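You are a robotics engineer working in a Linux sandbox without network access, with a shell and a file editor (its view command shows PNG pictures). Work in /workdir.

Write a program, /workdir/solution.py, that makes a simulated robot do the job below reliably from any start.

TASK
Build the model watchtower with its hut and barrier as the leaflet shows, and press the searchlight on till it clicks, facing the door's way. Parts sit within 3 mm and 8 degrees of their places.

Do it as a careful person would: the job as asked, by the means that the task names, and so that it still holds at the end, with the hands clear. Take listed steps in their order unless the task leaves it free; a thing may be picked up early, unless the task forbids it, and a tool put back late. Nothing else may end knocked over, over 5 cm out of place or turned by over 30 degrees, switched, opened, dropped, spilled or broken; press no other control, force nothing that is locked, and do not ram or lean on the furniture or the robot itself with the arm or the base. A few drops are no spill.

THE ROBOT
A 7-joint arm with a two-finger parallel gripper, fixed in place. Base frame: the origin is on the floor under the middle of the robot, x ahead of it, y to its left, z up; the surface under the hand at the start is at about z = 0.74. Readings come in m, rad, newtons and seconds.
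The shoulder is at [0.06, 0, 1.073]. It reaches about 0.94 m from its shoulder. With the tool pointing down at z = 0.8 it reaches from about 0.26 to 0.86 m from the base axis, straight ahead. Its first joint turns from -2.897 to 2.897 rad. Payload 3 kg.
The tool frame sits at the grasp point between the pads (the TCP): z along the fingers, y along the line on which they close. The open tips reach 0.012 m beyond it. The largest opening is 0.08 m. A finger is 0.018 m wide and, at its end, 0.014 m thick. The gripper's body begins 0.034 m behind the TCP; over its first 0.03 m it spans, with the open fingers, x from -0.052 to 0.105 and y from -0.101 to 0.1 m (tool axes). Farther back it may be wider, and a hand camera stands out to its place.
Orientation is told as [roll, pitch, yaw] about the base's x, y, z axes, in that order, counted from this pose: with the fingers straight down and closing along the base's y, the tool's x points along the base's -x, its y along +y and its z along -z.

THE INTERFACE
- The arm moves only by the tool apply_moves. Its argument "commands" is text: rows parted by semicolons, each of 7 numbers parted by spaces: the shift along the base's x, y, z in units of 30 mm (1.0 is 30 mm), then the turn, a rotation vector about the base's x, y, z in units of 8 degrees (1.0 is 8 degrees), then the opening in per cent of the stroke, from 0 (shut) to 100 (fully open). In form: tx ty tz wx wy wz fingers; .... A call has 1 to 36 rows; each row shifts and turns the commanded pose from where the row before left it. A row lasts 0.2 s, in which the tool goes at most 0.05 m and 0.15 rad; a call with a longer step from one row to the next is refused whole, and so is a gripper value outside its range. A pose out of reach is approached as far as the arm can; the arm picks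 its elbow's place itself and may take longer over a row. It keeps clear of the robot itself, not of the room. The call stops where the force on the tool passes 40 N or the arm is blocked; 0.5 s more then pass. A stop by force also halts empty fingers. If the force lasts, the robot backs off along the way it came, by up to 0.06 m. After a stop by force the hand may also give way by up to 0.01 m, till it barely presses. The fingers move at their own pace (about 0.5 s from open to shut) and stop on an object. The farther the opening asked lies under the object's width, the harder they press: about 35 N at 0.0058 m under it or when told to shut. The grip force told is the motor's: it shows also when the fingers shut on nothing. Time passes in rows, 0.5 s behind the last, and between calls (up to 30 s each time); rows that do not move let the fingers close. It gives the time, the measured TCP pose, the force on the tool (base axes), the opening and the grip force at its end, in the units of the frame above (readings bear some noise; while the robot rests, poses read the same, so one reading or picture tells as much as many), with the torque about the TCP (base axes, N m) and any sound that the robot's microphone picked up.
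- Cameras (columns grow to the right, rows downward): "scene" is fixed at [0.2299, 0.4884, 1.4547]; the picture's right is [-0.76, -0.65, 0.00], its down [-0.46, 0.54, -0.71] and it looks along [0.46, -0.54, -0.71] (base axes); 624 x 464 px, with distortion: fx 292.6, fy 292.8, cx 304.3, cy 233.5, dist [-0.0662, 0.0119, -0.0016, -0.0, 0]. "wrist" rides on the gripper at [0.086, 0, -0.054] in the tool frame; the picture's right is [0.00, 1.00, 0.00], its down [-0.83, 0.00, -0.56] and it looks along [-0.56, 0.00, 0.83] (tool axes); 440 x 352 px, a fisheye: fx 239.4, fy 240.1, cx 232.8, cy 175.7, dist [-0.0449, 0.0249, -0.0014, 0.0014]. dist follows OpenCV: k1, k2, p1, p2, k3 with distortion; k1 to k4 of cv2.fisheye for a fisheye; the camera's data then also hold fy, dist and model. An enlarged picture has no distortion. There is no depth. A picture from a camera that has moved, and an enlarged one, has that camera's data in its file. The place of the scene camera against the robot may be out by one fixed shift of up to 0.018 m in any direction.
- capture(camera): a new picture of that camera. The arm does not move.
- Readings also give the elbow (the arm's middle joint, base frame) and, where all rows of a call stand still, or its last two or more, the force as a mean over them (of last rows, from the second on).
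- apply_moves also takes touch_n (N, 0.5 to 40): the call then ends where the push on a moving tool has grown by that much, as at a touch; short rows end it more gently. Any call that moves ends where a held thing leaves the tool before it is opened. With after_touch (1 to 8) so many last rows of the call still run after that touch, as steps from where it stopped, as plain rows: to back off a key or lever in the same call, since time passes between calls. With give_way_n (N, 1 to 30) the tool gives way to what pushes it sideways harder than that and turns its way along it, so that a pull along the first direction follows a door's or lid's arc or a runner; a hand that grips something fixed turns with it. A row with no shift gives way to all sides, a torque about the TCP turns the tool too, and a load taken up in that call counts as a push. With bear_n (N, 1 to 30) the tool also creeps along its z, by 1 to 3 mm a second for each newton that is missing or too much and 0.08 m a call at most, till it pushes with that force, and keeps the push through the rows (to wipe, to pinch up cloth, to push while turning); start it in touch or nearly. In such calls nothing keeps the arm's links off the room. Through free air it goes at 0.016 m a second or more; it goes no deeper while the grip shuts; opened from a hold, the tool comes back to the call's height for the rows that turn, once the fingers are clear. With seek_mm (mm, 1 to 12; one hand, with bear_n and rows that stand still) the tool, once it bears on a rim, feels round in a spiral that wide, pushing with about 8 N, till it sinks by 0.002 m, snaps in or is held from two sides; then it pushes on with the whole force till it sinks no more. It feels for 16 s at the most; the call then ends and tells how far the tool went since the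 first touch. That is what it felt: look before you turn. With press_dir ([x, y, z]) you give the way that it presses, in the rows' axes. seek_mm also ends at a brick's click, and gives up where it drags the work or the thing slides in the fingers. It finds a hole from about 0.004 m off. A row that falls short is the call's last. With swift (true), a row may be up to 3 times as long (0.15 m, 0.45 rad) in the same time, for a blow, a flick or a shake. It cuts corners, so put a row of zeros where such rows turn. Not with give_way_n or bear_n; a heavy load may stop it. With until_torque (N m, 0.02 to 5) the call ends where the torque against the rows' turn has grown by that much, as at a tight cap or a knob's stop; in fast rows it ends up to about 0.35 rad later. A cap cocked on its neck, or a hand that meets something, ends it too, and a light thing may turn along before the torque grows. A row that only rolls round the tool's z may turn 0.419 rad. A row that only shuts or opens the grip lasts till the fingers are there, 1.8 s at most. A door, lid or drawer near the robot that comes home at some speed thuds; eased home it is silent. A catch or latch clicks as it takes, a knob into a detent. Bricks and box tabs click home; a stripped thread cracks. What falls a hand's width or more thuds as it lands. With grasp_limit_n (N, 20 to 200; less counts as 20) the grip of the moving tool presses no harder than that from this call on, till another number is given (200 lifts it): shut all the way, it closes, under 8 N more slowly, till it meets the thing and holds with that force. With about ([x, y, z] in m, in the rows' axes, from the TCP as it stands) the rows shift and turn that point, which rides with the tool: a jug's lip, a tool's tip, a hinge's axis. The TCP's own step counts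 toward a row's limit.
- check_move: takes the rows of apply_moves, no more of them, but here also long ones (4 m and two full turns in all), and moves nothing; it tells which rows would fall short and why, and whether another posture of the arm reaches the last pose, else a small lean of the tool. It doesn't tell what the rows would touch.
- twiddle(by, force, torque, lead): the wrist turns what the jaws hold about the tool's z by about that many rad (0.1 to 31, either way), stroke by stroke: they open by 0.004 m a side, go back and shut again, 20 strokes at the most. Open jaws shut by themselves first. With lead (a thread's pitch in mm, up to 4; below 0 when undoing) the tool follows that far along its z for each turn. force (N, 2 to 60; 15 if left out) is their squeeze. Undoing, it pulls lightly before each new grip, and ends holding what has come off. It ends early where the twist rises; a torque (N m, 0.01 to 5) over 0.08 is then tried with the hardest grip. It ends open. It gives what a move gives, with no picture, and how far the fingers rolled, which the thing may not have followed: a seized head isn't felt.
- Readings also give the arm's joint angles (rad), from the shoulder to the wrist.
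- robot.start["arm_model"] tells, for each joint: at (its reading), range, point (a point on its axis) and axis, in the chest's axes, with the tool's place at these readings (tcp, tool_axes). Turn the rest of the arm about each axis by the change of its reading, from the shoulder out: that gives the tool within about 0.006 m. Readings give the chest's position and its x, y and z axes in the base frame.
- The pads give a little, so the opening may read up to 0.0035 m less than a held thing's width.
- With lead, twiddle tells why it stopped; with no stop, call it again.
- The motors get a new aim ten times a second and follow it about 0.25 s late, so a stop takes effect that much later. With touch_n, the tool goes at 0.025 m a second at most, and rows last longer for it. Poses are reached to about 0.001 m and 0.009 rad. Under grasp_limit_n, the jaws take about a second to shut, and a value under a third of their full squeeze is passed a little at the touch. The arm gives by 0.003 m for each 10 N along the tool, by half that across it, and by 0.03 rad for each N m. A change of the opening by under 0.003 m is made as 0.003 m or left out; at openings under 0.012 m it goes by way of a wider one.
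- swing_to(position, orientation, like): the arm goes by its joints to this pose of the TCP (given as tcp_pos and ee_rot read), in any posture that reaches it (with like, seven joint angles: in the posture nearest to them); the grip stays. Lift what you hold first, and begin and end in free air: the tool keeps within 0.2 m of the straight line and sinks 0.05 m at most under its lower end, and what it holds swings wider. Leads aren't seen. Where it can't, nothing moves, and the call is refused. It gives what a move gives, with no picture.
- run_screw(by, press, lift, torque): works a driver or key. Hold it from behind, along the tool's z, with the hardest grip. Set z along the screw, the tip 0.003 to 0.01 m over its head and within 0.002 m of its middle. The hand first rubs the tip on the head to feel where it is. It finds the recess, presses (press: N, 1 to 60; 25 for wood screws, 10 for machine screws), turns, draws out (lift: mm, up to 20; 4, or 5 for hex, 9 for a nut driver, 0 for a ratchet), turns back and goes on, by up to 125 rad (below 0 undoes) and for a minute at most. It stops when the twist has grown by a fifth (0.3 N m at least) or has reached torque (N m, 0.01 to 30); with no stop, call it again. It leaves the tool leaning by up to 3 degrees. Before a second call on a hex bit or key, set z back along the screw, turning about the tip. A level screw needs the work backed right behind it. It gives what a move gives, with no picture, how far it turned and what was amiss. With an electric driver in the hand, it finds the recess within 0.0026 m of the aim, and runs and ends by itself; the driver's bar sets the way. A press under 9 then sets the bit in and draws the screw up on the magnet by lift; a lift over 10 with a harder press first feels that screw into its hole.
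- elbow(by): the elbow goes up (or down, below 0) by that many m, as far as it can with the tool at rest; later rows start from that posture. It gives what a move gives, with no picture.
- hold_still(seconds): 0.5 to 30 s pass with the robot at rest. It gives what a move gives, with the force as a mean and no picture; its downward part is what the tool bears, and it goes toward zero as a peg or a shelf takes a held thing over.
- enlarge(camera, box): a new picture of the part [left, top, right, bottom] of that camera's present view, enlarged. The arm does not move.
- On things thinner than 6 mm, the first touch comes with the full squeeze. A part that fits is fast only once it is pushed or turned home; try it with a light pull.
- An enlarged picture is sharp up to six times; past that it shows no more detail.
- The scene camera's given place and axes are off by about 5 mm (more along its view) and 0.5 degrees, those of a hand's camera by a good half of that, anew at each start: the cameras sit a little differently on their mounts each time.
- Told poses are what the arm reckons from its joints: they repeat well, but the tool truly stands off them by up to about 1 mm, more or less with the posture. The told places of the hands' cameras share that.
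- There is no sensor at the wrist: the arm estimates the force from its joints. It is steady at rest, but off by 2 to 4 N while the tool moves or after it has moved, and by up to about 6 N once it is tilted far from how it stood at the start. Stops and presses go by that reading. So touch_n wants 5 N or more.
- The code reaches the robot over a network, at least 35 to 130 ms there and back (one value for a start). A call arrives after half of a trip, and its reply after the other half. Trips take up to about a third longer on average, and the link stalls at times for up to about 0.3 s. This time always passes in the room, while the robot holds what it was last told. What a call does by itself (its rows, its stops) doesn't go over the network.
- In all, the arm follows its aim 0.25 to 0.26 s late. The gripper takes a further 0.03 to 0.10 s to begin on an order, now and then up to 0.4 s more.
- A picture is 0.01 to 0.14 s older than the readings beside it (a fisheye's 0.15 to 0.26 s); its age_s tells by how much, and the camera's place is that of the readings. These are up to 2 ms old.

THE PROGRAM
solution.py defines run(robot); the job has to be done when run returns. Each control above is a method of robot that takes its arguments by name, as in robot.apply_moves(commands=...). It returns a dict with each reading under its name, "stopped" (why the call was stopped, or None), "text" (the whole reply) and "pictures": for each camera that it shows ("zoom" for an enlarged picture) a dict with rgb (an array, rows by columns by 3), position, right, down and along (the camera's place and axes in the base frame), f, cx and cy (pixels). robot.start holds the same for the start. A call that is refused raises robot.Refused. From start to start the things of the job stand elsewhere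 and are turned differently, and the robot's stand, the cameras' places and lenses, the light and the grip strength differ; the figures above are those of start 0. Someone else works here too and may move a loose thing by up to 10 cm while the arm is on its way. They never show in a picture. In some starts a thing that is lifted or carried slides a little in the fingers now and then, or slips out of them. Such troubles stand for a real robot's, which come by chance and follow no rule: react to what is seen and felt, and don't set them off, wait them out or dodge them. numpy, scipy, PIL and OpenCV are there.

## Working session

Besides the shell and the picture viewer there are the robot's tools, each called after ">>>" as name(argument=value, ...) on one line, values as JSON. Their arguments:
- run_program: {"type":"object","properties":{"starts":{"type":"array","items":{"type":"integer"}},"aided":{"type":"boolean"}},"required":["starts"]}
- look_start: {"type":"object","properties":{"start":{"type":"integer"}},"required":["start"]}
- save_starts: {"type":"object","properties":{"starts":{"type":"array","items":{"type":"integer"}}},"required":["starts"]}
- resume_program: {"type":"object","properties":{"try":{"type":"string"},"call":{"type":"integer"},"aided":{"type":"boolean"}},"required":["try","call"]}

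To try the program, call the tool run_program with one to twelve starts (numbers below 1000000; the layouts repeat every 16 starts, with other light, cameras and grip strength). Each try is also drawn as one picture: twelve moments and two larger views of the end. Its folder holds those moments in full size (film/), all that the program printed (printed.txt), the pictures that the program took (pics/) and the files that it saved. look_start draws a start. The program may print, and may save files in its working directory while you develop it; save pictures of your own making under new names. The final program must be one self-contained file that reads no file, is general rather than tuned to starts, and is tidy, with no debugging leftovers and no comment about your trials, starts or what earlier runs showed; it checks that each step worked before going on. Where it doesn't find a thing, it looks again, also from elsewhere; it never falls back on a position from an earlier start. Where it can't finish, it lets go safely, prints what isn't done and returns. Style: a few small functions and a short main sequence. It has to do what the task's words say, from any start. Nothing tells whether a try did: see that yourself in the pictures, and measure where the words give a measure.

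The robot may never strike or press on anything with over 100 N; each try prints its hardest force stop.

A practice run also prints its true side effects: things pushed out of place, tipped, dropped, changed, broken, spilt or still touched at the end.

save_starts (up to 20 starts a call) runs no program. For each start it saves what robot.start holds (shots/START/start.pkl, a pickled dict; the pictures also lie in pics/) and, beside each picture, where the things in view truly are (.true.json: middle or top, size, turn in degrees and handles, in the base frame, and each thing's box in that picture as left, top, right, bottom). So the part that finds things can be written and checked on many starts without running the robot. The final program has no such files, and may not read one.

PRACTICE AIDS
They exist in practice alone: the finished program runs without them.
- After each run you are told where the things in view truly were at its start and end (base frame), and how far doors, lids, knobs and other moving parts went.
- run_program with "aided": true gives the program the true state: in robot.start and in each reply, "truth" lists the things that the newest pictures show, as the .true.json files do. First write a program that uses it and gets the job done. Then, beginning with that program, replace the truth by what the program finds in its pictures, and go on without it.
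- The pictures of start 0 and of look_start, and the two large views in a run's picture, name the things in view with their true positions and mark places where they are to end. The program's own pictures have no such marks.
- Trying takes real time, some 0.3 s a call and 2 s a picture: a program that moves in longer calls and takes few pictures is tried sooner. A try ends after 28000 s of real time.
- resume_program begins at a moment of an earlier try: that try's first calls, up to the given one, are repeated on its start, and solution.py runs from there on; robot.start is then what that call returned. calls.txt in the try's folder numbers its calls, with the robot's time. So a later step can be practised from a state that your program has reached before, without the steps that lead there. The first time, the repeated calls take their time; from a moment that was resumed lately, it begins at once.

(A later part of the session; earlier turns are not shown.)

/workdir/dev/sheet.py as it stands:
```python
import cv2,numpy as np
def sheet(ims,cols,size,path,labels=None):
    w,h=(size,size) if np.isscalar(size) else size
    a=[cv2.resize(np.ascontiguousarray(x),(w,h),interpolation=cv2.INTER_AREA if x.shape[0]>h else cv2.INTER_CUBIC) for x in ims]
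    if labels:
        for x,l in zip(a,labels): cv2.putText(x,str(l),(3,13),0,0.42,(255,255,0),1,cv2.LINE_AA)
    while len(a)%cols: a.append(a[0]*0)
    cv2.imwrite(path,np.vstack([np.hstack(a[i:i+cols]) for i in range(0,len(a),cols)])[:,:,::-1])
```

>>> run_program(starts=[224,225,226,227,228,229,230,231,232,233,234,235])

```text
start 224: the program ran to its end; ended at 475 s after 273 calls; force stops 0; side effects: none; picture: runs/046_start224/film.png
truly, at the start (base frame, m): tower base middle [0.659, 0.324, 0.755], turned -87.0 degrees; door storey middle [0.787, 0.382, 0.77], turned 105.0 degrees; slit storey middle [0.783, 0.498, 0.763], turned -30.0 degrees; window storey middle [0.591, 0.113, 0.766], turned -86.0 degrees; tower ledge middle [0.501, 0.142, 0.751], turned -23.0 degrees; lookout cabin middle [0.699, 0.48, 0.762], turned 34.0 degrees; railed roof middle [0.76, 0.163, 0.752], turned -86.0 degrees; door stair middle [0.583, 0.47, 0.749], turned 14.0 degrees; sentry hut middle [0.519, 0.354, 0.764], turned 60.0 degrees; pointed roof middle [0.769, 0.272, 0.751], turned 83.0 degrees; striped barrier middle [0.65, 0.121, 0.752], turned -86.0 degrees; searchlight middle [0.422, 0.04, 0.75], turned -114.0 degrees
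truly, at the end (base frame, m): tower base middle [0.659, 0.324, 0.755], turned -87.0 degrees; door storey middle [0.678, 0.36, 0.792], turned -87.0 degrees; slit storey middle [0.768, 0.449, 0.763], turned -6.0 degrees; window storey middle [0.591, 0.113, 0.766], turned -86.0 degrees; tower ledge middle [0.501, 0.142, 0.751], turned -23.0 degrees; lookout cabin middle [0.376, 0.437, 0.762], turned 49.0 degrees; railed roof middle [0.477, 0.317, 0.752], turned -56.0 degrees; door stair middle [0.583, 0.47, 0.749], turned 14.0 degrees; sentry hut middle [0.69, 0.278, 0.786], turned -87.0 degrees; pointed roof middle [0.785, 0.275, 0.751], turned 138.0 degrees; striped barrier middle [0.65, 0.121, 0.752], turned -86.0 degrees; searchlight middle [0.422, 0.04, 0.75], turned -114.0 degrees
cpu 115 built 2 ['drag:storey', 'stop:cabin', '#174 the door storey left the fingers', '#221 the pointed roof left the fingers', 'stop:roof', '#256 no grasp reaches the pointed roof', '#261 no grasp reaches the pointed roof', '#265 no grasp reaches the pointed roof', '#269 no grasp reaches the pointed roof', '#273 no grasp reaches the pointed roof', 'EXC SystemError: dev limit']

start 225: the program ran to its end; ended at 776 s after 485 calls; force stops 0; side effects: none; picture: runs/046_start225/film.png
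truly, at the start (base frame, m): tower base middle [0.6, -0.221, 0.755], turned 97.0 degrees; door storey middle [0.598, -0.484, 0.77], turned -69.0 degrees; slit storey middle [0.615, 0.026, 0.763], turned -62.0 degrees; window storey middle [0.396, -0.476, 0.766], turned 55.0 degrees; tower ledge middle [0.773, -0.295, 0.751], turned -127.0 degrees; lookout cabin middle [0.814, 0.005, 0.762], turned -55.0 degrees; railed roof middle [0.355, -0.264, 0.752], turned 141.0 degrees; door stair middle [0.639, -0.387, 0.749], turned -2.0 degrees; sentry hut middle [0.945, -0.072, 0.764], turned 104.0 degrees; pointed roof middle [0.512, -0.342, 0.751], turned -156.0 degrees; striped barrier middle [0.431, -0.382, 0.752], turned -42.0 degrees; searchlight middle [0.432, -0.624, 0.75], turned -7.0 degrees
truly, at the end (base frame, m): tower base middle [0.6, -0.222, 0.755], turned 97.0 degrees; door storey middle [0.585, -0.259, 0.792], turned 97.0 degrees; slit storey middle [0.585, -0.259, 0.837], turned -83.0 degrees; window storey middle [0.585, -0.259, 0.878], turned 97.0 degrees; tower ledge middle [0.586, -0.259, 0.908], turned -83.0 degrees; lookout cabin middle [0.586, -0.259, 0.933], turned -83.0 degrees; railed roof middle [0.586, -0.259, 0.959], turned -173.0 degrees; door stair middle [0.619, -0.255, 0.771], turned 97.0 degrees; sentry hut middle [0.567, -0.177, 0.786], turned 97.0 degrees; pointed roof middle [0.567, -0.177, 0.815], turned -173.0 degrees; striped barrier middle [0.638, -0.182, 0.774], turned 97.0 degrees; searchlight middle [0.587, -0.259, 0.979], turned 97.0 degrees; leaflet middle [0.833, -0.48, 0.873], turned -135.0 degrees
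cpu 129 built 11 ['#167 the sentry hut does not sit where it should', 'stop:searchlight']

start 226: the program ran to its end; ended at 974 s after 524 calls; force stops 0; side effects: none; picture: runs/046_start226/film.png
truly, at the start (base frame, m): tower base middle [0.476, 0.517, 0.755], turned -50.0 degrees; door storey middle [0.824, 0.329, 0.77], turned -14.0 degrees; slit storey middle [0.305, 0.764, 0.763], turned 115.0 degrees; window storey middle [0.432, 0.366, 0.766], turned -159.0 degrees; tower ledge middle [0.34, 0.381, 0.751], turned 47.0 degrees; lookout cabin middle [0.242, 0.538, 0.762], turned 165.0 degrees; railed roof middle [0.524, 0.646, 0.752], turned 138.0 degrees; door stair middle [0.329, 0.51, 0.749], turned -121.0 degrees; sentry hut middle [0.386, 0.717, 0.764], turned 96.0 degrees; pointed roof middle [0.616, 0.382, 0.751], turned 111.0 degrees; striped barrier middle [0.592, 0.22, 0.752], turned 164.0 degrees; searchlight middle [0.79, 0.464, 0.75], turned 51.0 degrees
truly, at the end (base frame, m): tower base middle [0.476, 0.517, 0.755], turned -50.0 degrees; door storey middle [0.469, 0.557, 0.792], turned -50.0 degrees; slit storey middle [0.469, 0.557, 0.837], turned 129.0 degrees; window storey middle [0.469, 0.558, 0.878], turned -141.0 degrees; tower ledge middle [0.469, 0.558, 0.908], turned 39.0 degrees; lookout cabin middle [0.47, 0.558, 0.933], turned 129.0 degrees; railed roof middle [0.47, 0.558, 0.959], turned 129.0 degrees; door stair middle [0.442, 0.534, 0.771], turned -50.0 degrees; sentry hut middle [0.528, 0.498, 0.786], turned -50.0 degrees; pointed roof middle [0.528, 0.498, 0.815], turned 130.0 degrees; striped barrier middle [0.466, 0.463, 0.774], turned -50.0 degrees; searchlight middle [0.469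, 0.558, 0.979], turned -51.0 degrees
cpu 268 built 11 ['stop:roof', 'drag:searchlight', 'drag:searchlight', 'stop:stair', 'stop:searchlight', 'stop:searchlight']

start 227: the program ran to its end; ended at 674 s after 412 calls; force stops 0; side effects: none; picture: runs/046_start227/film.png
truly, at the start (base frame, m): tower base middle [0.652, 0.12, 0.755], turned -92.0 degrees; door storey middle [0.727, -0.03, 0.77], turned -70.0 degrees; slit storey middle [0.645, 0.487, 0.763], turned -103.0 degrees; window storey middle [0.777, 0.083, 0.766], turned 44.0 degrees; tower ledge middle [0.613, 0.269, 0.751], turned -36.0 degrees; lookout cabin middle [0.484, 0.136, 0.762], turned -71.0 degrees; railed roof middle [0.613, -0.032, 0.752], turned -26.0 degrees; door stair middle [0.798, 0.192, 0.749], turned 71.0 degrees; sentry hut middle [0.779, 0.283, 0.764], turned -66.0 degrees; pointed roof middle [0.755, -0.134, 0.751], turned -11.0 degrees; striped barrier middle [0.552, -0.186, 0.752], turned 26.0 degrees; searchlight middle [0.573, -0.109, 0.75], turned 45.0 degrees
truly, at the end (base frame, m): tower base middle [0.653, 0.12, 0.755], turned -92.0 degrees; door storey middle [0.674, 0.154, 0.792], turned -92.0 degrees; slit storey middle [0.674, 0.154, 0.837], turned -92.0 degrees; window storey middle [0.674, 0.154, 0.878], turned 89.0 degrees; tower ledge middle [0.674, 0.155, 0.908], turned -91.0 degrees; lookout cabin middle [0.674, 0.154, 0.933], turned -91.0 degrees; railed roof middle [0.674, 0.154, 0.959], turned -1.0 degrees; door stair middle [0.639, 0.155, 0.771], turned -92.0 degrees; sentry hut middle [0.679, 0.07, 0.786], turned -93.0 degrees; pointed roof middle [0.679, 0.071, 0.815], turned -3.0 degrees; striped barrier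 middle [0.609, 0.086, 0.774], turned -91.0 degrees; searchlight middle [0.674, 0.154, 0.979], turned -91.0 degrees
cpu 114 built 11 ['#178 the slit storey left the fingers', 'stop:stair', 'stop:searchlight']

start 228: the program ran to its end; ended at 678 s after 393 calls; force stops 0; side effects: none; picture: runs/046_start228/film.png
truly, at the start (base frame, m): tower base middle [0.308, 0.567, 0.755], turned -44.0 degrees; door storey middle [0.433, 0.36, 0.77], turned 74.0 degrees; slit storey middle [0.019, 0.696, 0.763], turned 137.0 degrees; window storey middle [0.592, 0.432, 0.766], turned 139.0 degrees; tower ledge middle [0.264, 0.844, 0.751], turned 122.0 degrees; lookout cabin middle [0.143, 0.615, 0.762], turned -93.0 degrees; railed roof middle [0.474, 0.584, 0.752], turned 97.0 degrees; door stair middle [0.046, 0.803, 0.749], turned 76.0 degrees; sentry hut middle [0.354, 0.765, 0.764], turned 139.0 degrees; pointed roof middle [0.393, 0.645, 0.751], turned -136.0 degrees; striped barrier middle [0.545, 0.537, 0.752], turned 37.0 degrees; searchlight middle [0.496, 0.439, 0.75], turned -151.0 degrees
truly, at the end (base frame, m): tower base middle [0.308, 0.567, 0.755], turned -44.0 degrees; door storey middle [0.297, 0.607, 0.792], turned -44.0 degrees; slit storey middle [0.297, 0.607, 0.837], turned 136.0 degrees; window storey middle [0.297, 0.607, 0.878], turned 136.0 degrees; tower ledge middle [0.297, 0.607, 0.908], turned 135.0 degrees; lookout cabin middle [0.297, 0.607, 0.933], turned -45.0 degrees; railed roof middle [0.297, 0.607, 0.959], turned 135.0 degrees; door stair middle [0.272, 0.582, 0.771], turned -45.0 degrees; sentry hut middle [0.362, 0.554, 0.786], turned -44.0 degrees; pointed roof middle [0.362, 0.554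, 0.815], turned -134.0 degrees; striped barrier middle [0.303, 0.513, 0.774], turned -45.0 degrees; searchlight middle [0.296, 0.607, 0.979], turned -44.0 degrees
cpu 110 built 11 ['drag:ledge', 'stop:searchlight']

start 229: the program ran to its end; ended at 651 s after 384 calls; force stops 0; side effects: none; picture: runs/046_start229/film.png
truly, at the start (base frame, m): tower base middle [0.598, 0.182, 0.755], turned -24.0 degrees; door storey middle [0.661, -0.003, 0.77], turned 12.0 degrees; slit storey middle [0.423, 0.261, 0.763], turned -128.0 degrees; window storey middle [0.618, -0.113, 0.766], turned -104.0 degrees; tower ledge middle [0.598, 0.387, 0.751], turned -57.0 degrees; lookout cabin middle [0.563, 0.498, 0.762], turned 91.0 degrees; railed roof middle [0.524, -0.099, 0.752], turned 80.0 degrees; door stair middle [0.572, 0.313, 0.749], turned -117.0 degrees; sentry hut middle [0.801, 0.426, 0.764], turned 103.0 degrees; pointed roof middle [0.57, -0.013, 0.751], turned 52.0 degrees; striped barrier middle [0.759, 0.137, 0.752], turned -96.0 degrees; searchlight middle [0.665, 0.06, 0.75], turned -74.0 degrees
truly, at the end (base frame, m): tower base middle [0.598, 0.182, 0.755], turned -24.0 degrees; door storey middle [0.574, 0.215, 0.792], turned -24.0 degrees; slit storey middle [0.574, 0.215, 0.837], turned -114.0 degrees; window storey middle [0.574, 0.215, 0.878], turned -113.0 degrees; tower ledge middle [0.574, 0.215, 0.908], turned -113.0 degrees; lookout cabin middle [0.574, 0.215, 0.933], turned 67.0 degrees; railed roof middle [0.575, 0.215, 0.959], turned 157.0 degrees; door stair middle [0.56, 0.183, 0.771], turned -24.0 degrees; sentry hut middle [0.654, 0.189, 0.786], turned -24.0 degrees; pointed roof middle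 [0.654, 0.189, 0.815], turned 66.0 degrees; striped barrier middle [0.613, 0.129, 0.774], turned -24.0 degrees; searchlight middle [0.574, 0.215, 0.979], turned -23.0 degrees
cpu 108 built 11 ['stop:searchlight']

start 230: the program ran to its end; ended at 36 s after 29 calls; force stops 0; side effects: none; picture: runs/046_start230/film.png
truly, at the start (base frame, m): tower base middle [0.532, 0.448, 0.755], turned 105.0 degrees; door storey middle [0.65, 0.035, 0.77], turned 173.0 degrees; slit storey middle [0.676, 0.47, 0.763], turned 56.0 degrees; window storey middle [0.659, -0.054, 0.766], turned 13.0 degrees; tower ledge middle [0.74, 0.281, 0.751], turned -62.0 degrees; lookout cabin middle [0.648, 0.635, 0.762], turned 143.0 degrees; railed roof middle [0.788, 0.055, 0.752], turned 137.0 degrees; door stair middle [0.723, 0.569, 0.749], turned -100.0 degrees; sentry hut middle [0.523, 0.591, 0.764], turned 82.0 degrees; pointed roof middle [0.709, 0.372, 0.751], turned -121.0 degrees; striped barrier middle [0.619, 0.269, 0.752], turned 146.0 degrees; searchlight middle [0.458, 0.191, 0.75], turned 177.0 degrees
truly, at the end (base frame, m): tower base middle [0.532, 0.448, 0.755], turned 105.0 degrees; door storey middle [0.65, 0.035, 0.77], turned 173.0 degrees; slit storey middle [0.676, 0.47, 0.763], turned 56.0 degrees; window storey middle [0.659, -0.054, 0.766], turned 13.0 degrees; tower ledge middle [0.74, 0.281, 0.751], turned -62.0 degrees; lookout cabin middle [0.648, 0.635, 0.762], turned 143.0 degrees; railed roof middle [0.788, 0.055, 0.752], turned 137.0 degrees; door stair middle [0.723, 0.569, 0.749], turned -100.0 degrees; sentry hut middle [0.523, 0.591, 0.764], turned 82.0 degrees; pointed roof middle [0.709, 0.372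, 0.751], turned -121.0 degrees; striped barrier middle [0.619, 0.269, 0.752], turned 146.0 degrees; searchlight middle [0.458, 0.191, 0.75], turned 177.0 degrees
cpu 6 built 0 []

start 231: the program ran to its end; ended at 742 s after 434 calls; force stops 0; side effects: none; picture: runs/046_start231/film.png
truly, at the start (base frame, m): tower base middle [0.516, 0.029, 0.755], turned -44.0 degrees; door storey middle [0.84, -0.1, 0.77], turned 132.0 degrees; slit storey middle [0.779, 0.286, 0.763], turned 112.0 degrees; window storey middle [0.731, 0.116, 0.766], turned -4.0 degrees; tower ledge middle [0.505, 0.243, 0.751], turned 135.0 degrees; lookout cabin middle [0.647, 0.196, 0.762], turned -151.0 degrees; railed roof middle [0.485, -0.147, 0.752], turned 68.0 degrees; door stair middle [0.623, 0.366, 0.749], turned -171.0 degrees; sentry hut middle [0.754, 0.191, 0.764], turned -127.0 degrees; pointed roof middle [0.716, -0.032, 0.751], turned 132.0 degrees; striped barrier middle [0.699, -0.249, 0.752], turned -125.0 degrees; searchlight middle [0.744, 0.049, 0.75], turned -101.0 degrees
truly, at the end (base frame, m): tower base middle [0.516, 0.029, 0.755], turned -44.0 degrees; door storey middle [0.504, 0.067, 0.792], turned -44.0 degrees; slit storey middle [0.505, 0.067, 0.837], turned 46.0 degrees; window storey middle [0.505, 0.067, 0.878], turned -44.0 degrees; tower ledge middle [0.505, 0.067, 0.908], turned 46.0 degrees; lookout cabin middle [0.505, 0.067, 0.933], turned -134.0 degrees; railed roof middle [0.505, 0.067, 0.959], turned 46.0 degrees; door stair middle [0.48, 0.042, 0.771], turned -44.0 degrees; sentry hut middle [0.57, 0.016, 0.786], turned -44.0 degrees; pointed roof middle [0.57, 0.016, 0.815], turned 137.0 degrees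; striped barrier middle [0.513, -0.026, 0.774], turned -44.0 degrees; searchlight middle [0.505, 0.066, 0.979], turned -44.0 degrees
cpu 148 built 11 ['stop:searchlight', 'stop:searchlight']

start 232: the program ran to its end; ended at 777 s after 459 calls; force stops 0; side effects: none; picture: runs/046_start232/film.png
truly, at the start (base frame, m): tower base middle [0.624, 0.146, 0.755], turned -4.0 degrees; door storey middle [0.388, -0.013, 0.77], turned -176.0 degrees; slit storey middle [0.564, 0.476, 0.763], turned -6.0 degrees; window storey middle [0.71, 0.004, 0.766], turned 119.0 degrees; tower ledge middle [0.529, 0.327, 0.751], turned 59.0 degrees; lookout cabin middle [0.727, 0.281, 0.762], turned -3.0 degrees; railed roof middle [0.768, 0.188, 0.752], turned -12.0 degrees; door stair middle [0.785, 0.452, 0.749], turned 96.0 degrees; sentry hut middle [0.636, 0.33, 0.764], turned 42.0 degrees; pointed roof middle [0.766, -0.108, 0.751], turned 88.0 degrees; striped barrier middle [0.507, -0.07, 0.752], turned -70.0 degrees; searchlight middle [0.584, -0.001, 0.75], turned -129.0 degrees
truly, at the end (base frame, m): tower base middle [0.624, 0.146, 0.755], turned -4.0 degrees; door storey middle [0.591, 0.168, 0.792], turned -4.0 degrees; slit storey middle [0.591, 0.169, 0.837], turned -4.0 degrees; window storey middle [0.591, 0.169, 0.878], turned 176.0 degrees; tower ledge middle [0.591, 0.169, 0.908], turned 86.0 degrees; lookout cabin middle [0.591, 0.169, 0.933], turned -4.0 degrees; railed roof middle [0.591, 0.169, 0.959], turned -94.0 degrees; door stair middle [0.589, 0.134, 0.771], turned -4.0 degrees; sentry hut middle [0.675, 0.17, 0.786], turned -4.0 degrees; pointed roof middle [0.674, 0.17, 0.815], turned 86.0 degrees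; striped barrier middle [0.656, 0.101, 0.774], turned -4.0 degrees; searchlight middle [0.591, 0.168, 0.979], turned -4.0 degrees; leaflet middle [0.924, 0.167, 0.873], turned -92.0 degrees
cpu 131 built 11 ['stop:roof', 'stop:stair', 'stop:searchlight', '#387 the searchlight has slid too far in the fingers', 'stop:searchlight']

start 233: the program ran to its end; ended at 906 s after 510 calls; force stops 0; side effects: none; picture: runs/046_start233/film.png
truly, at the start (base frame, m): tower base middle [0.495, 0.209, 0.755], turned -165.0 degrees; door storey middle [0.418, -0.016, 0.77], turned -19.0 degrees; slit storey middle [0.639, 0.188, 0.763], turned 102.0 degrees; window storey middle [0.739, 0.131, 0.766], turned -78.0 degrees; tower ledge middle [0.732, 0.228, 0.751], turned -88.0 degrees; lookout cabin middle [0.563, 0.424, 0.762], turned 27.0 degrees; railed roof middle [0.658, 0.072, 0.752], turned 180.0 degrees; door stair middle [0.743, 0.542, 0.749], turned -175.0 degrees; sentry hut middle [0.673, 0.564, 0.764], turned 41.0 degrees; pointed roof middle [0.779, -0.075, 0.751], turned 52.0 degrees; striped barrier middle [0.572, -0.073, 0.752], turned 9.0 degrees; searchlight middle [0.587, 0.037, 0.75], turned 72.0 degrees
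truly, at the end (base frame, m): tower base middle [0.495, 0.209, 0.755], turned -165.0 degrees; door storey middle [0.535, 0.199, 0.792], turned -165.0 degrees; slit storey middle [0.535, 0.199, 0.837], turned 106.0 degrees; window storey middle [0.535, 0.199, 0.878], turned -74.0 degrees; tower ledge middle [0.535, 0.199, 0.908], turned -74.0 degrees; lookout cabin middle [0.535, 0.199, 0.933], turned 16.0 degrees; railed roof middle [0.535, 0.199, 0.959], turned -164.0 degrees; door stair middle [0.525, 0.232, 0.771], turned -164.0 degrees; sentry hut middle [0.457, 0.169, 0.786], turned -164.0 degrees; pointed roof middle [0.457, 0.169, 0.815], turned -164.0 degrees; striped barrier middle [0.45, 0.24, 0.774], turned -165.0 degrees; searchlight middle [0.535, 0.2, 0.979], turned -164.0 degrees
cpu 184 built 11 ['drag:stair', '#184 the pointed roof is not where it was', '#225 the slit storey left the fingers', 'stop:stair', 'stop:searchlight', 'stop:searchlight']

start 234: the program ran to its end; ended at 662 s after 406 calls; force stops 0; side effects: none; picture: runs/046_start234/film.png
truly, at the start (base frame, m): tower base middle [0.594, 0.236, 0.755], turned -1.0 degrees; door storey middle [0.751, 0.059, 0.77], turned 43.0 degrees; slit storey middle [0.532, 0.418, 0.763], turned -10.0 degrees; window storey middle [0.651, 0.117, 0.766], turned -11.0 degrees; tower ledge middle [0.721, 0.441, 0.751], turned -94.0 degrees; lookout cabin middle [0.756, 0.353, 0.762], turned 80.0 degrees; railed roof middle [0.492, -0.088, 0.752], turned 145.0 degrees; door stair middle [0.504, 0.355, 0.749], turned -41.0 degrees; sentry hut middle [0.635, 0.553, 0.764], turned 173.0 degrees; pointed roof middle [0.885, -0.031, 0.751], turned -167.0 degrees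; striped barrier middle [0.595, -0.045, 0.752], turned 175.0 degrees; searchlight middle [0.685, -0.083, 0.75], turned 69.0 degrees
truly, at the end (base frame, m): tower base middle [0.594, 0.236, 0.755], turned -1.0 degrees; door storey middle [0.56, 0.257, 0.792], turned -1.0 degrees; slit storey middle [0.56, 0.258, 0.837], turned -1.0 degrees; window storey middle [0.561, 0.258, 0.878], turned -1.0 degrees; tower ledge middle [0.561, 0.258, 0.908], turned -91.0 degrees; lookout cabin middle [0.56, 0.258, 0.933], turned 90.0 degrees; railed roof middle [0.56, 0.259, 0.959], turned 180.0 degrees; door stair middle [0.559, 0.222, 0.771], turned -1.0 degrees; sentry hut middle [0.643, 0.263, 0.786], turned -1.0 degrees; pointed roof middle [0.643, 0.264, 0.815], turned 89.0 degrees; striped barrier middle [0.628, 0.194, 0.774], turned -1.0 degrees; searchlight middle [0.56, 0.258, 0.979], turned 0.0 degrees
cpu 108 built 11 ['stop:stair', 'stop:searchlight']

start 235: the program ran to its end; ended at 793 s after 470 calls; force stops 0; side effects: none; picture: runs/046_start235/film.png
truly, at the start (base frame, m): tower base middle [0.729, 0.183, 0.755], turned -90.0 degrees; door storey middle [0.565, -0.144, 0.77], turned -94.0 degrees; slit storey middle [0.563, 0.452, 0.763], turned 146.0 degrees; window storey middle [0.599, 0.092, 0.766], turned -8.0 degrees; tower ledge middle [0.528, 0.338, 0.751], turned -58.0 degrees; lookout cabin middle [0.76, 0.355, 0.762], turned -94.0 degrees; railed roof middle [0.704, 0.016, 0.752], turned -120.0 degrees; door stair middle [0.751, 0.467, 0.749], turned -28.0 degrees; sentry hut middle [0.572, 0.209, 0.764], turned -122.0 degrees; pointed roof middle [0.547, -0.073, 0.751], turned -114.0 degrees;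 striped barrier middle [0.473, 0.04, 0.752], turned -29.0 degrees; searchlight middle [0.651, -0.164, 0.75], turned 127.0 degrees
truly, at the end (base frame, m): tower base middle [0.729, 0.183, 0.755], turned -90.0 degrees; door storey middle [0.749, 0.218, 0.792], turned -90.0 degrees; slit storey middle [0.749, 0.219, 0.837], turned 90.0 degrees; window storey middle [0.749, 0.219, 0.878], turned 0.0 degrees; tower ledge middle [0.749, 0.219, 0.908], turned -91.0 degrees; lookout cabin middle [0.75, 0.219, 0.933], turned -91.0 degrees; railed roof middle [0.75, 0.219, 0.959], turned -91.0 degrees; door stair middle [0.714, 0.218, 0.771], turned -90.0 degrees; sentry hut middle [0.757, 0.135, 0.786], turned -90.0 degrees; pointed roof middle [0.756, 0.135, 0.815], turned -90.0 degrees; striped barrier middle [0.687, 0.148, 0.774], turned -90.0 degrees; searchlight middle [0.749, 0.219, 0.979], turned -91.0 degrees; leaflet middle [0.927, 0.165, 0.873], turned -90.0 degrees
cpu 158 built 11 ['#175 the pointed roof left the fingers', '#215 the fingers did not close on the slit storey', 'stop:searchlight', '#382 the searchlight left the fingers', 'stop:searchlight']
```

```bash
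cd /workdir; cat runs/046_start230/log.txt | head -60; cat runs/046_start230/printed.txt | tail; cat runs/046_start230/calls.txt | cut -c1-160; ls runs/046_start230/pics
```

```text
Giving up: the leaflet is not to be seen.
Not in place: sentry hut, door storey, pointed roof, slit storey, door stair, window storey, striped barrier, tower ledge, lookout cabin, railed roof, searchlight.
cpu 6 built 0 []
1 0.1 s enlarge
2 1.3 s apply_moves
3 3.2 s swing_to
4 3.3 s enlarge
5 5.7 s swing_to
6 5.8 s enlarge
7 8.1 s swing_to
8 8.1 s enlarge
9 9.9 s swing_to
10 10.0 s enlarge
11 13.1 s swing_to
12 13.2 s enlarge
13 15.5 s swing_to
14 15.5 s enlarge
15 18.1 s swing_to
16 20.0 s swing_to
17 20.1 s enlarge
18 22.1 s swing_to
19 23.8 s swing_to
20 23.9 s enlarge
21 26.4 s swing_to
22 26.5 s enlarge
23 28.3 s swing_to
24 30.3 s swing_to
25 32.2 s swing_to
26 33.5 s swing_to
27 33.6 s enlarge
28 36.2 s swing_to
29 36.2 s enlarge
000_scene.json
000_scene.png
000_wrist.json
000_wrist.png
001_zoom.json
001_zoom.png
004_zoom.json
004_zoom.png
007_zoom.json
007_zoom.png
009_zoom.json
009_zoom.png
011_zoom.json
011_zoom.png
014_zoom.json
014_zoom.png
016_zoom.json
016_zoom.png
020_zoom.json
020_zoom.png
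024_zoom.json
024_zoom.png
026_zoom.json
026_zoom.png
032_zoom.json
032_zoom.png
035_zoom.json
035_zoom.png
```

```bash
cd /workdir; wc src/*; cat src/7_find.py
```

```text
  186   887  7293 src/1_geometry.py
  122  1008  7351 src/2_kit.py
  279  1895 14655 src/3_vision.py
  140   798  7324 src/4_arm.py
  213  1364 11406 src/5_bench.py
  275  2021 15912 src/6_plan.py
  239  1604 12859 src/7_find.py
  349  1862 14712 src/8_build.py
 1803 11439 91512 total


# ---------------------------------------------------------------- finding things

SURE = 0.58
SHAKY = -0.02  # the least firmness with which a part that has fallen may lie


def lawns(view):
    """Places in a view that may be the base's grass, the largest first."""
    pixels = np.dstack(np.meshgrid(*map(np.arange, view.size)))
    _, redness, yellowness = np.moveaxis(tints(view, pixels), -1, 0)
    grass = ((yellowness > 0.25) & (redness < 0.02)).astype(np.uint8)
    grass = cv2.morphologyEx(grass, cv2.MORPH_CLOSE, np.ones((7, 7)))
    _, _, sizes, middles = cv2.connectedComponentsWithStats(grass)
    places = view.on_level(middles, TABLE + 0.022)
    areas = sizes[:, cv2.CC_STAT_AREA] / np.array([view.scale(place) for place in places]) ** 2
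    return [places[i] for i in np.argsort(-areas) if 0.002 < areas[i] < 0.05 and 0.3 < np.hypot(*places[i, :2]) < 1]


def overviews(bench):
    """The scene camera's view, then wrist views from high up all along the table."""
    height, width = bench.arm.robot.start["pictures"]["scene"]["rgb"].shape[:2]
    yield View(bench.arm.robot.enlarge(camera="scene", box=[0, 0, width, height])["pictures"]["zoom"])
    for turn in (0, 35, -35, 70, -70):
        place = carry(spin(bearing(bench.arm.rest_tool[:, 3]) + turn * DEG), (0.62, 0, TABLE))
        yield from bench.look(place, 0.3, distance=0.45, slant=25 * DEG)


def find_base(bench):
    for view in overviews(bench):
        for place in lawns(view)[:3]:
            for near in bench.look(place, 0.18, distance=0.42, slant=25 * DEG):
                found = searched(BASE.shape, stances(BASE, [BASE.upright], 3 * DEG), near, place, 0.08, 4 * MM, 4)
                found = [fitted(BASE.shape, fitted(BASE.shape, pose, [near], FREE), [near], FREE) for pose in found]
                for pose in sorted(found, key=lambda pose: -match(BASE.shape, pose, [near])):
                    grass, road = (tint_of(BASE.shape, pose, [near], colour)[2] for colour in ("green", "grey"))
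                    if match(BASE.shape, pose, [near]) > SURE and grass - road > 0.15:
                        bench.poses[BASE] = levelled(raised(pose, TABLE - pose[2, 3]))
                        return
    raise Trouble("the base is not to be seen")


def find_leaflet(bench):
    """The leaflet stands behind the parts; it tells where the table and the walls are."""
    for turn in (0, -20, 20, -40, 40):
        side = bearing(bench.middle(BASE)) + turn * DEG
        place = carry(spin(side), (0.92, 0, TABLE + 0.13))
        turned = [spin(side + angle * DEG) @ frame((0, -0.07, TABLE)) for angle in range(-150, -29, 2)]
        for radius in (0.35, 0.12):
            for view in bench.look(place, 0.45, side, 0.6, 60 * DEG, ANYTHING):
                found = searched(LEAFLET.shape, turned, view, place, radius, 8 * MM, 4)
                pose = max((fitted(LEAFLET.shape, pose, [view], reaches=5 * REACHES) for pose in found),
                           key=lambda pose: evidence(LEAFLET.shape, pose, [view], 3 * MM))
                place = carry(pose, LEAFLET.shape.middle)
                confirmed, total = edge_support(LEAFLET.shape, pose, [view], 3 * MM)
                if confirmed > max(0.68 * total, 0.9):
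                    bench.poses[LEAFLET] = bench.poses[WALLS] = pose
                    return
    raise Trouble("the leaflet is not to be seen")


def calibrate(bench):
    """Looks at the base from all sides to learn how the wrist camera sits on the hand."""
    place = bench.middle(BASE)
    views = [view for side, slant, distance in ((-100, 45, 0.26), (-45, 55, 0.28), (0, 35, 0.22), (50, 50, 0.26),
                                                (110, 40, 0.24), (170, 35, 0.26))
             for view in bench.look(place, 0.11, bearing(place) + side * DEG, distance, slant * DEG, BASE)]
    bench.mount, bench.poses[BASE] = mount_error(BASE.shape, bench.poses[BASE], views)


def facings(part, pose, views):
    """The turns of the pose about its upright that the colour of a door or lens in the views leaves possible."""
    if part not in (HUT, DOOR, LAMP):
        return [pose]
    colour, hue, quarters = ("yellow", 2, (0, 2)) if part is LAMP else ("red", 1, range(4))
    turns = [pose @ spin(quarter * np.pi / 2) for quarter in quarters]
    strengths = np.array([tint_of(part.shape, turn, views, colour)[hue] for turn in turns])
    if (strengths > 0.3).any():
        return [turns[np.nanargmax(strengths)]]
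    return list(itertools.compress(turns, np.isnan(strengths)))


def on_foot(pose):
    """Whether a part in this pose stands upright on the table."""
    return pose[2, 2] > 0.999 and pose[2, 3] < TABLE + 4 * MM


def grounded(part, pose):
    """The pose at the height of the table, if the part seems to lie on that."""
    gap = carry(pose, part.shape.corners)[:, 2].min() - TABLE
    return raised(pose, -gap) if gap < 4 * MM else pose


def confirm(bench, part, pose, views):
    """Looks at a part from other sides, if need be for its front. Notes its pose if that holds, and tells whether."""
    place, views = carry(pose, part.shape.middle), list(views)
    side = bearing(place - views[0].eye)
    side -= np.copysign(100 * DEG, wrapped(side - bearing(place)))
    for count in range(4):
        views += bench.look(place, part.shape.radius + 0.02, side, target=part)
        pose = fitted(part.shape, pose, views, LOOSE if on_foot(pose) else ASKEW)
        ways = facings(part, pose, views)
        if match(part.shape, pose, views) < SURE or not ways:
            return False
        if len(ways) == 1:
            break
        sides = sorted((bearing(way[:, 1]) for way in ways), key=lambda toward: abs(wrapped(toward - bearing(place))))
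        side = sides[count % len(sides)]
    bench.poses[part] = grounded(part, fitted(part.shape, ways[0], views, LOOSE if on_foot(pose) else ASKEW))
    return True


def inspect(bench, spot):
    """Finds out which loose part lies at a spot, if any."""
    loose = [part for part in STEPS if part not in bench.built]
    for turn, slant in ((-45, 38), (45, 25)):
        for view in bench.look(spot, 0.08, bearing(spot) + turn * DEG, slant=slant * DEG):
            sightings = []
            for part in loose:
                fallen = bench.surveys and part not in bench.poses
                rests = part.rests(SHAKY) if fallen else part.rests() if part is LAMP else [part.upright]
                found = searched(part.shape, stances(part, rests, 6 * DEG), view, spot, 0.05, keep=1 + len(rests))
                sightings += [(part, fitted(part.shape, pose, [view])) for pose in found]
            for part, pose in sorted(sightings, key=lambda s: -evidence(s[0].shape, s[1], [view]))[:3]:
                known = part in bench.poses and apart(pose, bench.poses[part])[0] < 8 * MM
                if not known and evidence(part.shape, pose, [view]) > 0.02 and confirm(bench, part, pose, [view]):
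                    return


def explained(bench, eye, spot):
    """Whether a known loose part lies on the ray from the eye through a spot."""
    beyond = spot + 0.05 * unit(spot - eye)
    return any(part.shape.hides(carry(inverse(pose), [beyond]), carry(inverse(pose), eye), 8 * MM)[0]
               for part, pose in bench.poses.items() if part in STEPS and part not in bench.built)


def spots_about(bench, place, turn):
    """Eyes and the spots they see where a part may lie, first about a place and then all over; doubtful ones last."""
    later = []
    for tile in [np.r_[place[:2], TABLE + 0.01], *bench.tiles(place)]:
        for view in bench.look(tile, 0.22, bearing(tile) + turn, 0.4, 18 * DEG + abs(turn) / 8, ANYTHING):
            likely, doubtful = ([(view.eye, spot) for spot in spots if bench.on_table(spot)]
                                for spots in lone_corners(view))
            later += doubtful
            yield from likely
    yield from sorted(later, key=lambda seen: np.linalg.norm(seen[1] - place))[:12]


def survey(bench, place, turn):
    """Searches the table from a place outward, with views turned so far, till all parts are known."""
    tried = []
    for eye, spot in spots_about(bench, place, turn):
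        if all(np.linalg.norm(spot - other) > 0.02 for other in tried) and not explained(bench, eye, spot):
            tried.append(spot)
            inspect(bench, spot)
            if all(part in bench.poses for part in STEPS):
                break
    bench.surveys += 1


def near_model(bench, place):
    return (np.abs(carry(inverse(bench.poses[BASE]), place)[:2]) < [0.125, 0.105]).all()


def stands_out(bench, part, pose, view):
    """Whether a sighting on the model is neither another part's edges nor just the grain of the grass."""
    points = carry(pose, np.vstack([part.shape.middle, part.shape.cloud]))
    for other in bench.built:
        depths = other.shape.depth(carry(inverse(bench.poses[other]), points))
        if depths[0] > 0 or depths.max() > 7 * MM:
            return False
    beside = [frame(view.pose[:3, :2] @ step * 2.5 * MM) @ pose for step in itertools.product((-1, 1), repeat=2)]
    grain = np.mean([match(part.shape, shifted, [view]) for shifted in beside])
    return evidence(part.shape, pose, [view]) > 0.02 and match(part.shape, pose, [view]) > grain + 0.3


def search_model(bench, part, turn):
    """Looks for a lost part askew on its own seat, and then on the base's top."""
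    sites = [(bench.seat(part), [part.upright], 0.02)] if part.under in bench.built else []
    sites.append((raised(bench.poses[BASE], 22 * MM - part.peg_height), part.rests(SHAKY), 0.1))
    for site, rests, radius in sites:
        place = raised(site, part.peg_height)[:3, 3]
        for view in bench.look(place, radius + 0.04, bearing(place) + turn, 0.3, 35 * DEG, ANYTHING):
            lying = [raised(stance, place[2] - TABLE) for stance in stances(part, rests, 8 * DEG)]
            found = [fitted(part.shape, pose, [view], ASKEW, reaches=np.r_[2 * REACHES[:4], REACHES])
                     for pose in searched(part.shape, lying, view, place, radius, 3 * MM, 8)]
            found = [pose for pose in found if stands_out(bench, part, pose, view)]
            if found and confirm(bench, part, max(found, key=lambda pose: evidence(part.shape, pose, [view])), [view]):
                note("seen", part, bench.poses[part], bench.poses[part], [view])
                return


def find_lost(bench):
    """Looks for the parts whose poses are not known, on the table and on the model, from one side after another."""
    for turn in np.array([0, 80, -80]) * DEG:
        if bench.lost:
            survey(bench, next(iter(bench.lost.values())), turn)
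        for part, place in bench.lost.items():
            if part not in bench.poses and near_model(bench, place):
                search_model(bench, part, turn)
        bench.lost = {part: place for part, place in bench.lost.items() if part not in bench.poses}


def astray(bench, part):
    """Whether looks, from where the hand is and then from the road's side, show a part not to be where it is noted."""
    pose, place, radius = bench.poses[part], bench.middle(part), part.shape.radius + 0.025
    views = [bench.snap(place, radius)]
    for turn in (0, 70, -70, None):
        seen = fitted(part.shape, pose, views, FREE)
        note("after", part, pose, seen, views)
        shift, twist = difference(pose, seen)
        gap = np.linalg.norm(shift @ views[-1].pose[:3, :3] * (1, 1, 0.5))
        if evidence(part.shape, seen, views) > 0.02 and gap < 4 * MM and np.linalg.norm(twist) < 5 * DEG:
            ways = facings(part, seen, views)
            if len(ways) < 2 or turn is None:
                return not any(np.allclose(way, seen) for way in ways)
        if turn is not None:
            wish = place, radius, bearing(bench.poses[BASE][:, 1]) + turn * DEG, 0.22, 50 * DEG
            views += bench.look(*wish, part) or bench.look(*wish, ANYTHING)
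    return len(views) > 1 and edge_support(part.shape, pose, views)[1] > 0.15


def review(bench):
    """Finds the base anew and checks the topmost parts on it; those off their seats count as lost."""
    place = bench.middle(BASE)
    views = bench.look(place + (0, 0, 0.04), 0.2, bearing(bench.poses[BASE][:, 1]), 0.42, 40 * DEG, ANYTHING)
    if views:
        seen = relocated(BASE.shape, bench.poses[BASE], views, 0.11, turns=np.arange(-30, 31, 3) * DEG)
        note("seen", BASE, bench.poses[BASE], seen, views)
        if match(BASE.shape, seen, views) > SURE and apart(seen, bench.poses[BASE])[0] > 2 * MM:
            bench.shift_model(BASE, seen)
    gone = []
    for part in bench.built[:0:-1]:
        if all(other.under is not part or other in gone for other in bench.built) and astray(bench, part):
            gone.append(part)
    for part in reversed(gone):
        bench.built.remove(part)
        bench.lose(part, bench.middle(part))
```

```bash
cd /workdir; cat tmp/a2.py; cat dev/pv.py; rm -f tmp_ims.png; OMP_NUM_THREADS=1 python tmp/a2.py 046_start230 0 40; ls -la tmp_ims.png; ls runs/046_start230; cat dev/lib.py
```

```text
import sys; sys.path.insert(0,'/workdir/dev')
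from lib import *
n=sys.argv[1]; lo,hi=int(sys.argv[2]),int(sys.argv[3])
calls=[int(l.split()[0]) for l in open(run_dir(n)+'/calls.txt') if 'enlarge' in l]
V=run_views(n,np.eye(4)); m=[(c,k) for c,k in zip(calls,sorted(V)) if lo<=c<=hi]
print(len(m))
sheet([cv2.imread(V[k][0])[:,:,::-1] for c,k in m],8,(200,170),'/workdir/tmp_ims.png',['c%d'%c for c,k in m])
from lib import *
n=sys.argv[1]; lo,hi=int(sys.argv[2]),int(sys.argv[3]); kind=sys.argv[4] if len(sys.argv)>4 else 'wrist'
calls=[int(l.split()[0]) for l in open(run_dir(n)+'/calls.txt') if 'enlarge' in l]
ks=sorted(run_views(n,np.eye(4))); m=list(zip(calls,ks))
a=max(k for c,k in m if c<=lo); b=min(k for c,k in m if c>=hi); c_of={k:c for c,k in m}
fs=[f for f in sorted(glob.glob(run_dir(n)+'/pics/*.png'),key=lambda f:int(os.path.basename(f).split('_')[0])) if a<=int(os.path.basename(f).split('_')[0])<=b and any(k in f for k in kind.split(','))]
print(len(fs)); fs=fs[::max(1,len(fs)//16)]
L=[os.path.basename(f)[:-4]+' c%s'%c_of.get(int(os.path.basename(f).split('_')[0]),'') for f in fs]
sheet([cv2.imread(f)[:,:,::-1] for f in fs],4,(380,300),'/workdir/tmp_ims.png',L)
12
-rw-r--r-- 1 agent agent 476546 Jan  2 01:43 tmp_ims.png
calls.txt
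film
film.png
ims.pkl
log.txt
pics
printed.txt
solution.py
states.pkl
import glob,sys,os,pickle,json,time
sys.path.insert(0,'/workdir/dev')
from sheet import sheet
for _f in sorted(glob.glob('/workdir/src/*.py')): exec(compile(open(_f).read(),_f,'exec'))
ALL={p.name:p for p in [BASE,LEAFLET]+STEPS}
def true_pose(t):
    p=ALL[t['name']]
    if p is LEAFLET: return frame(t['centre'][:2]+[TABLE])@spin(t['yaw']*DEG)@frame((0,-p.shape.middle[1],0))
    if t['tilt']>30: return frame(t['centre'])@spin(t['yaw']*DEG)@frame(turn=(0,-np.pi/2,0))@frame(-p.shape.middle)
    return frame(t['centre'][:2]+[TABLE if t['foot_top_z'][0]<0.742 else t['foot_top_z'][0]])@spin(t['yaw']*DEG)@frame(-p.shape.middle*[1,1,0])
def truth_of(i):
    T={}
    for c in ['scene','wrist']:
        for t in json.load(open(f'/workdir/shots/{i%16}/pics/000_{c}.true.json'))['things']: T[t['name']]=t
    return T
def draw(v,items,k=1,col=(0,255,255)):
    im=cv2.resize(v.rgb.astype(np.uint8),None,fx=k,fy=k,interpolation=cv2.INTER_CUBIC)
    for sh,pose in items:
        _,px,al,ln=v.edges_of(sh,pose,screened=sh not in (PALM,FINGER))
        for p,a,l in zip(px,al,ln):
            if np.abs(p).max()<5000 and l<500: cv2.line(im,tuple((((p-a*l*.2+.5)*k-.5)*16).astype(int)),tuple((((p+a*l*.2+.5)*k-.5)*16).astype(int)),col,1,cv2.LINE_AA,4)
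    return im

def run_dir(name): return sorted(glob.glob('/workdir/runs/'+name+'*'))[0]
def run_states(name): return pickle.load(open(run_dir(name)+'/states.pkl','rb'))
def run_views(name,mount=None):
    out={}
    if mount is None: mount=list(run_states(name)['states'].values())[-1]['mount']
    for f in sorted(glob.glob(run_dir(name)+'/pics/*zoom.png')):
        j=json.load(open(f[:-4]+'.json')); out[int(os.path.basename(f).split('_')[0])]=(f,j,mount)
    return out
def load_view(e):
    f,j,mount=e; p={k:np.array(v) if isinstance(v,list) else v for k,v in j.items()}; p['rgb']=cv2.imread(f)[:,:,::-1]
    return View(p,mount)
def bench_at(name,call=None):
    d=run_states(name); s=d['states'][call or max(d['states'])]
    class R: start=d['start']
    b=Bench(R); A={p.name:p for p in STEPS+[BASE,LEAFLET,WALLS,SCENE_CAMERA]}|{'wall':WALLS}
    b.poses={A[n]:p for n,p in s['poses'].items()}; b.mount=s['mount']; b.built=[A[n] for n in s['built']]; b.lost={A[n]:p for n,p in s['lost'].items()}
    b.held=s['held'] and A[s['held']]; b.grasp=s['grasp']; b.span=s['span']
    t=b.arm.chain(s['joints'][None])[2][0]
    b.arm.state=dict(b.arm.state,**{'joint angles':s['joints'],'tcp_pos':t[:3,3],'ee_rot':Rotation.from_matrix((t@DOWN)[:3,:3]).as_euler('xyz'),'gripper_width':s['span'] if s['held'] else .08})
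    if s['held']: b.arm.opening=s['span']-.01
    return b
np.set_printoptions(suppress=True,linewidth=200,precision=2)
```

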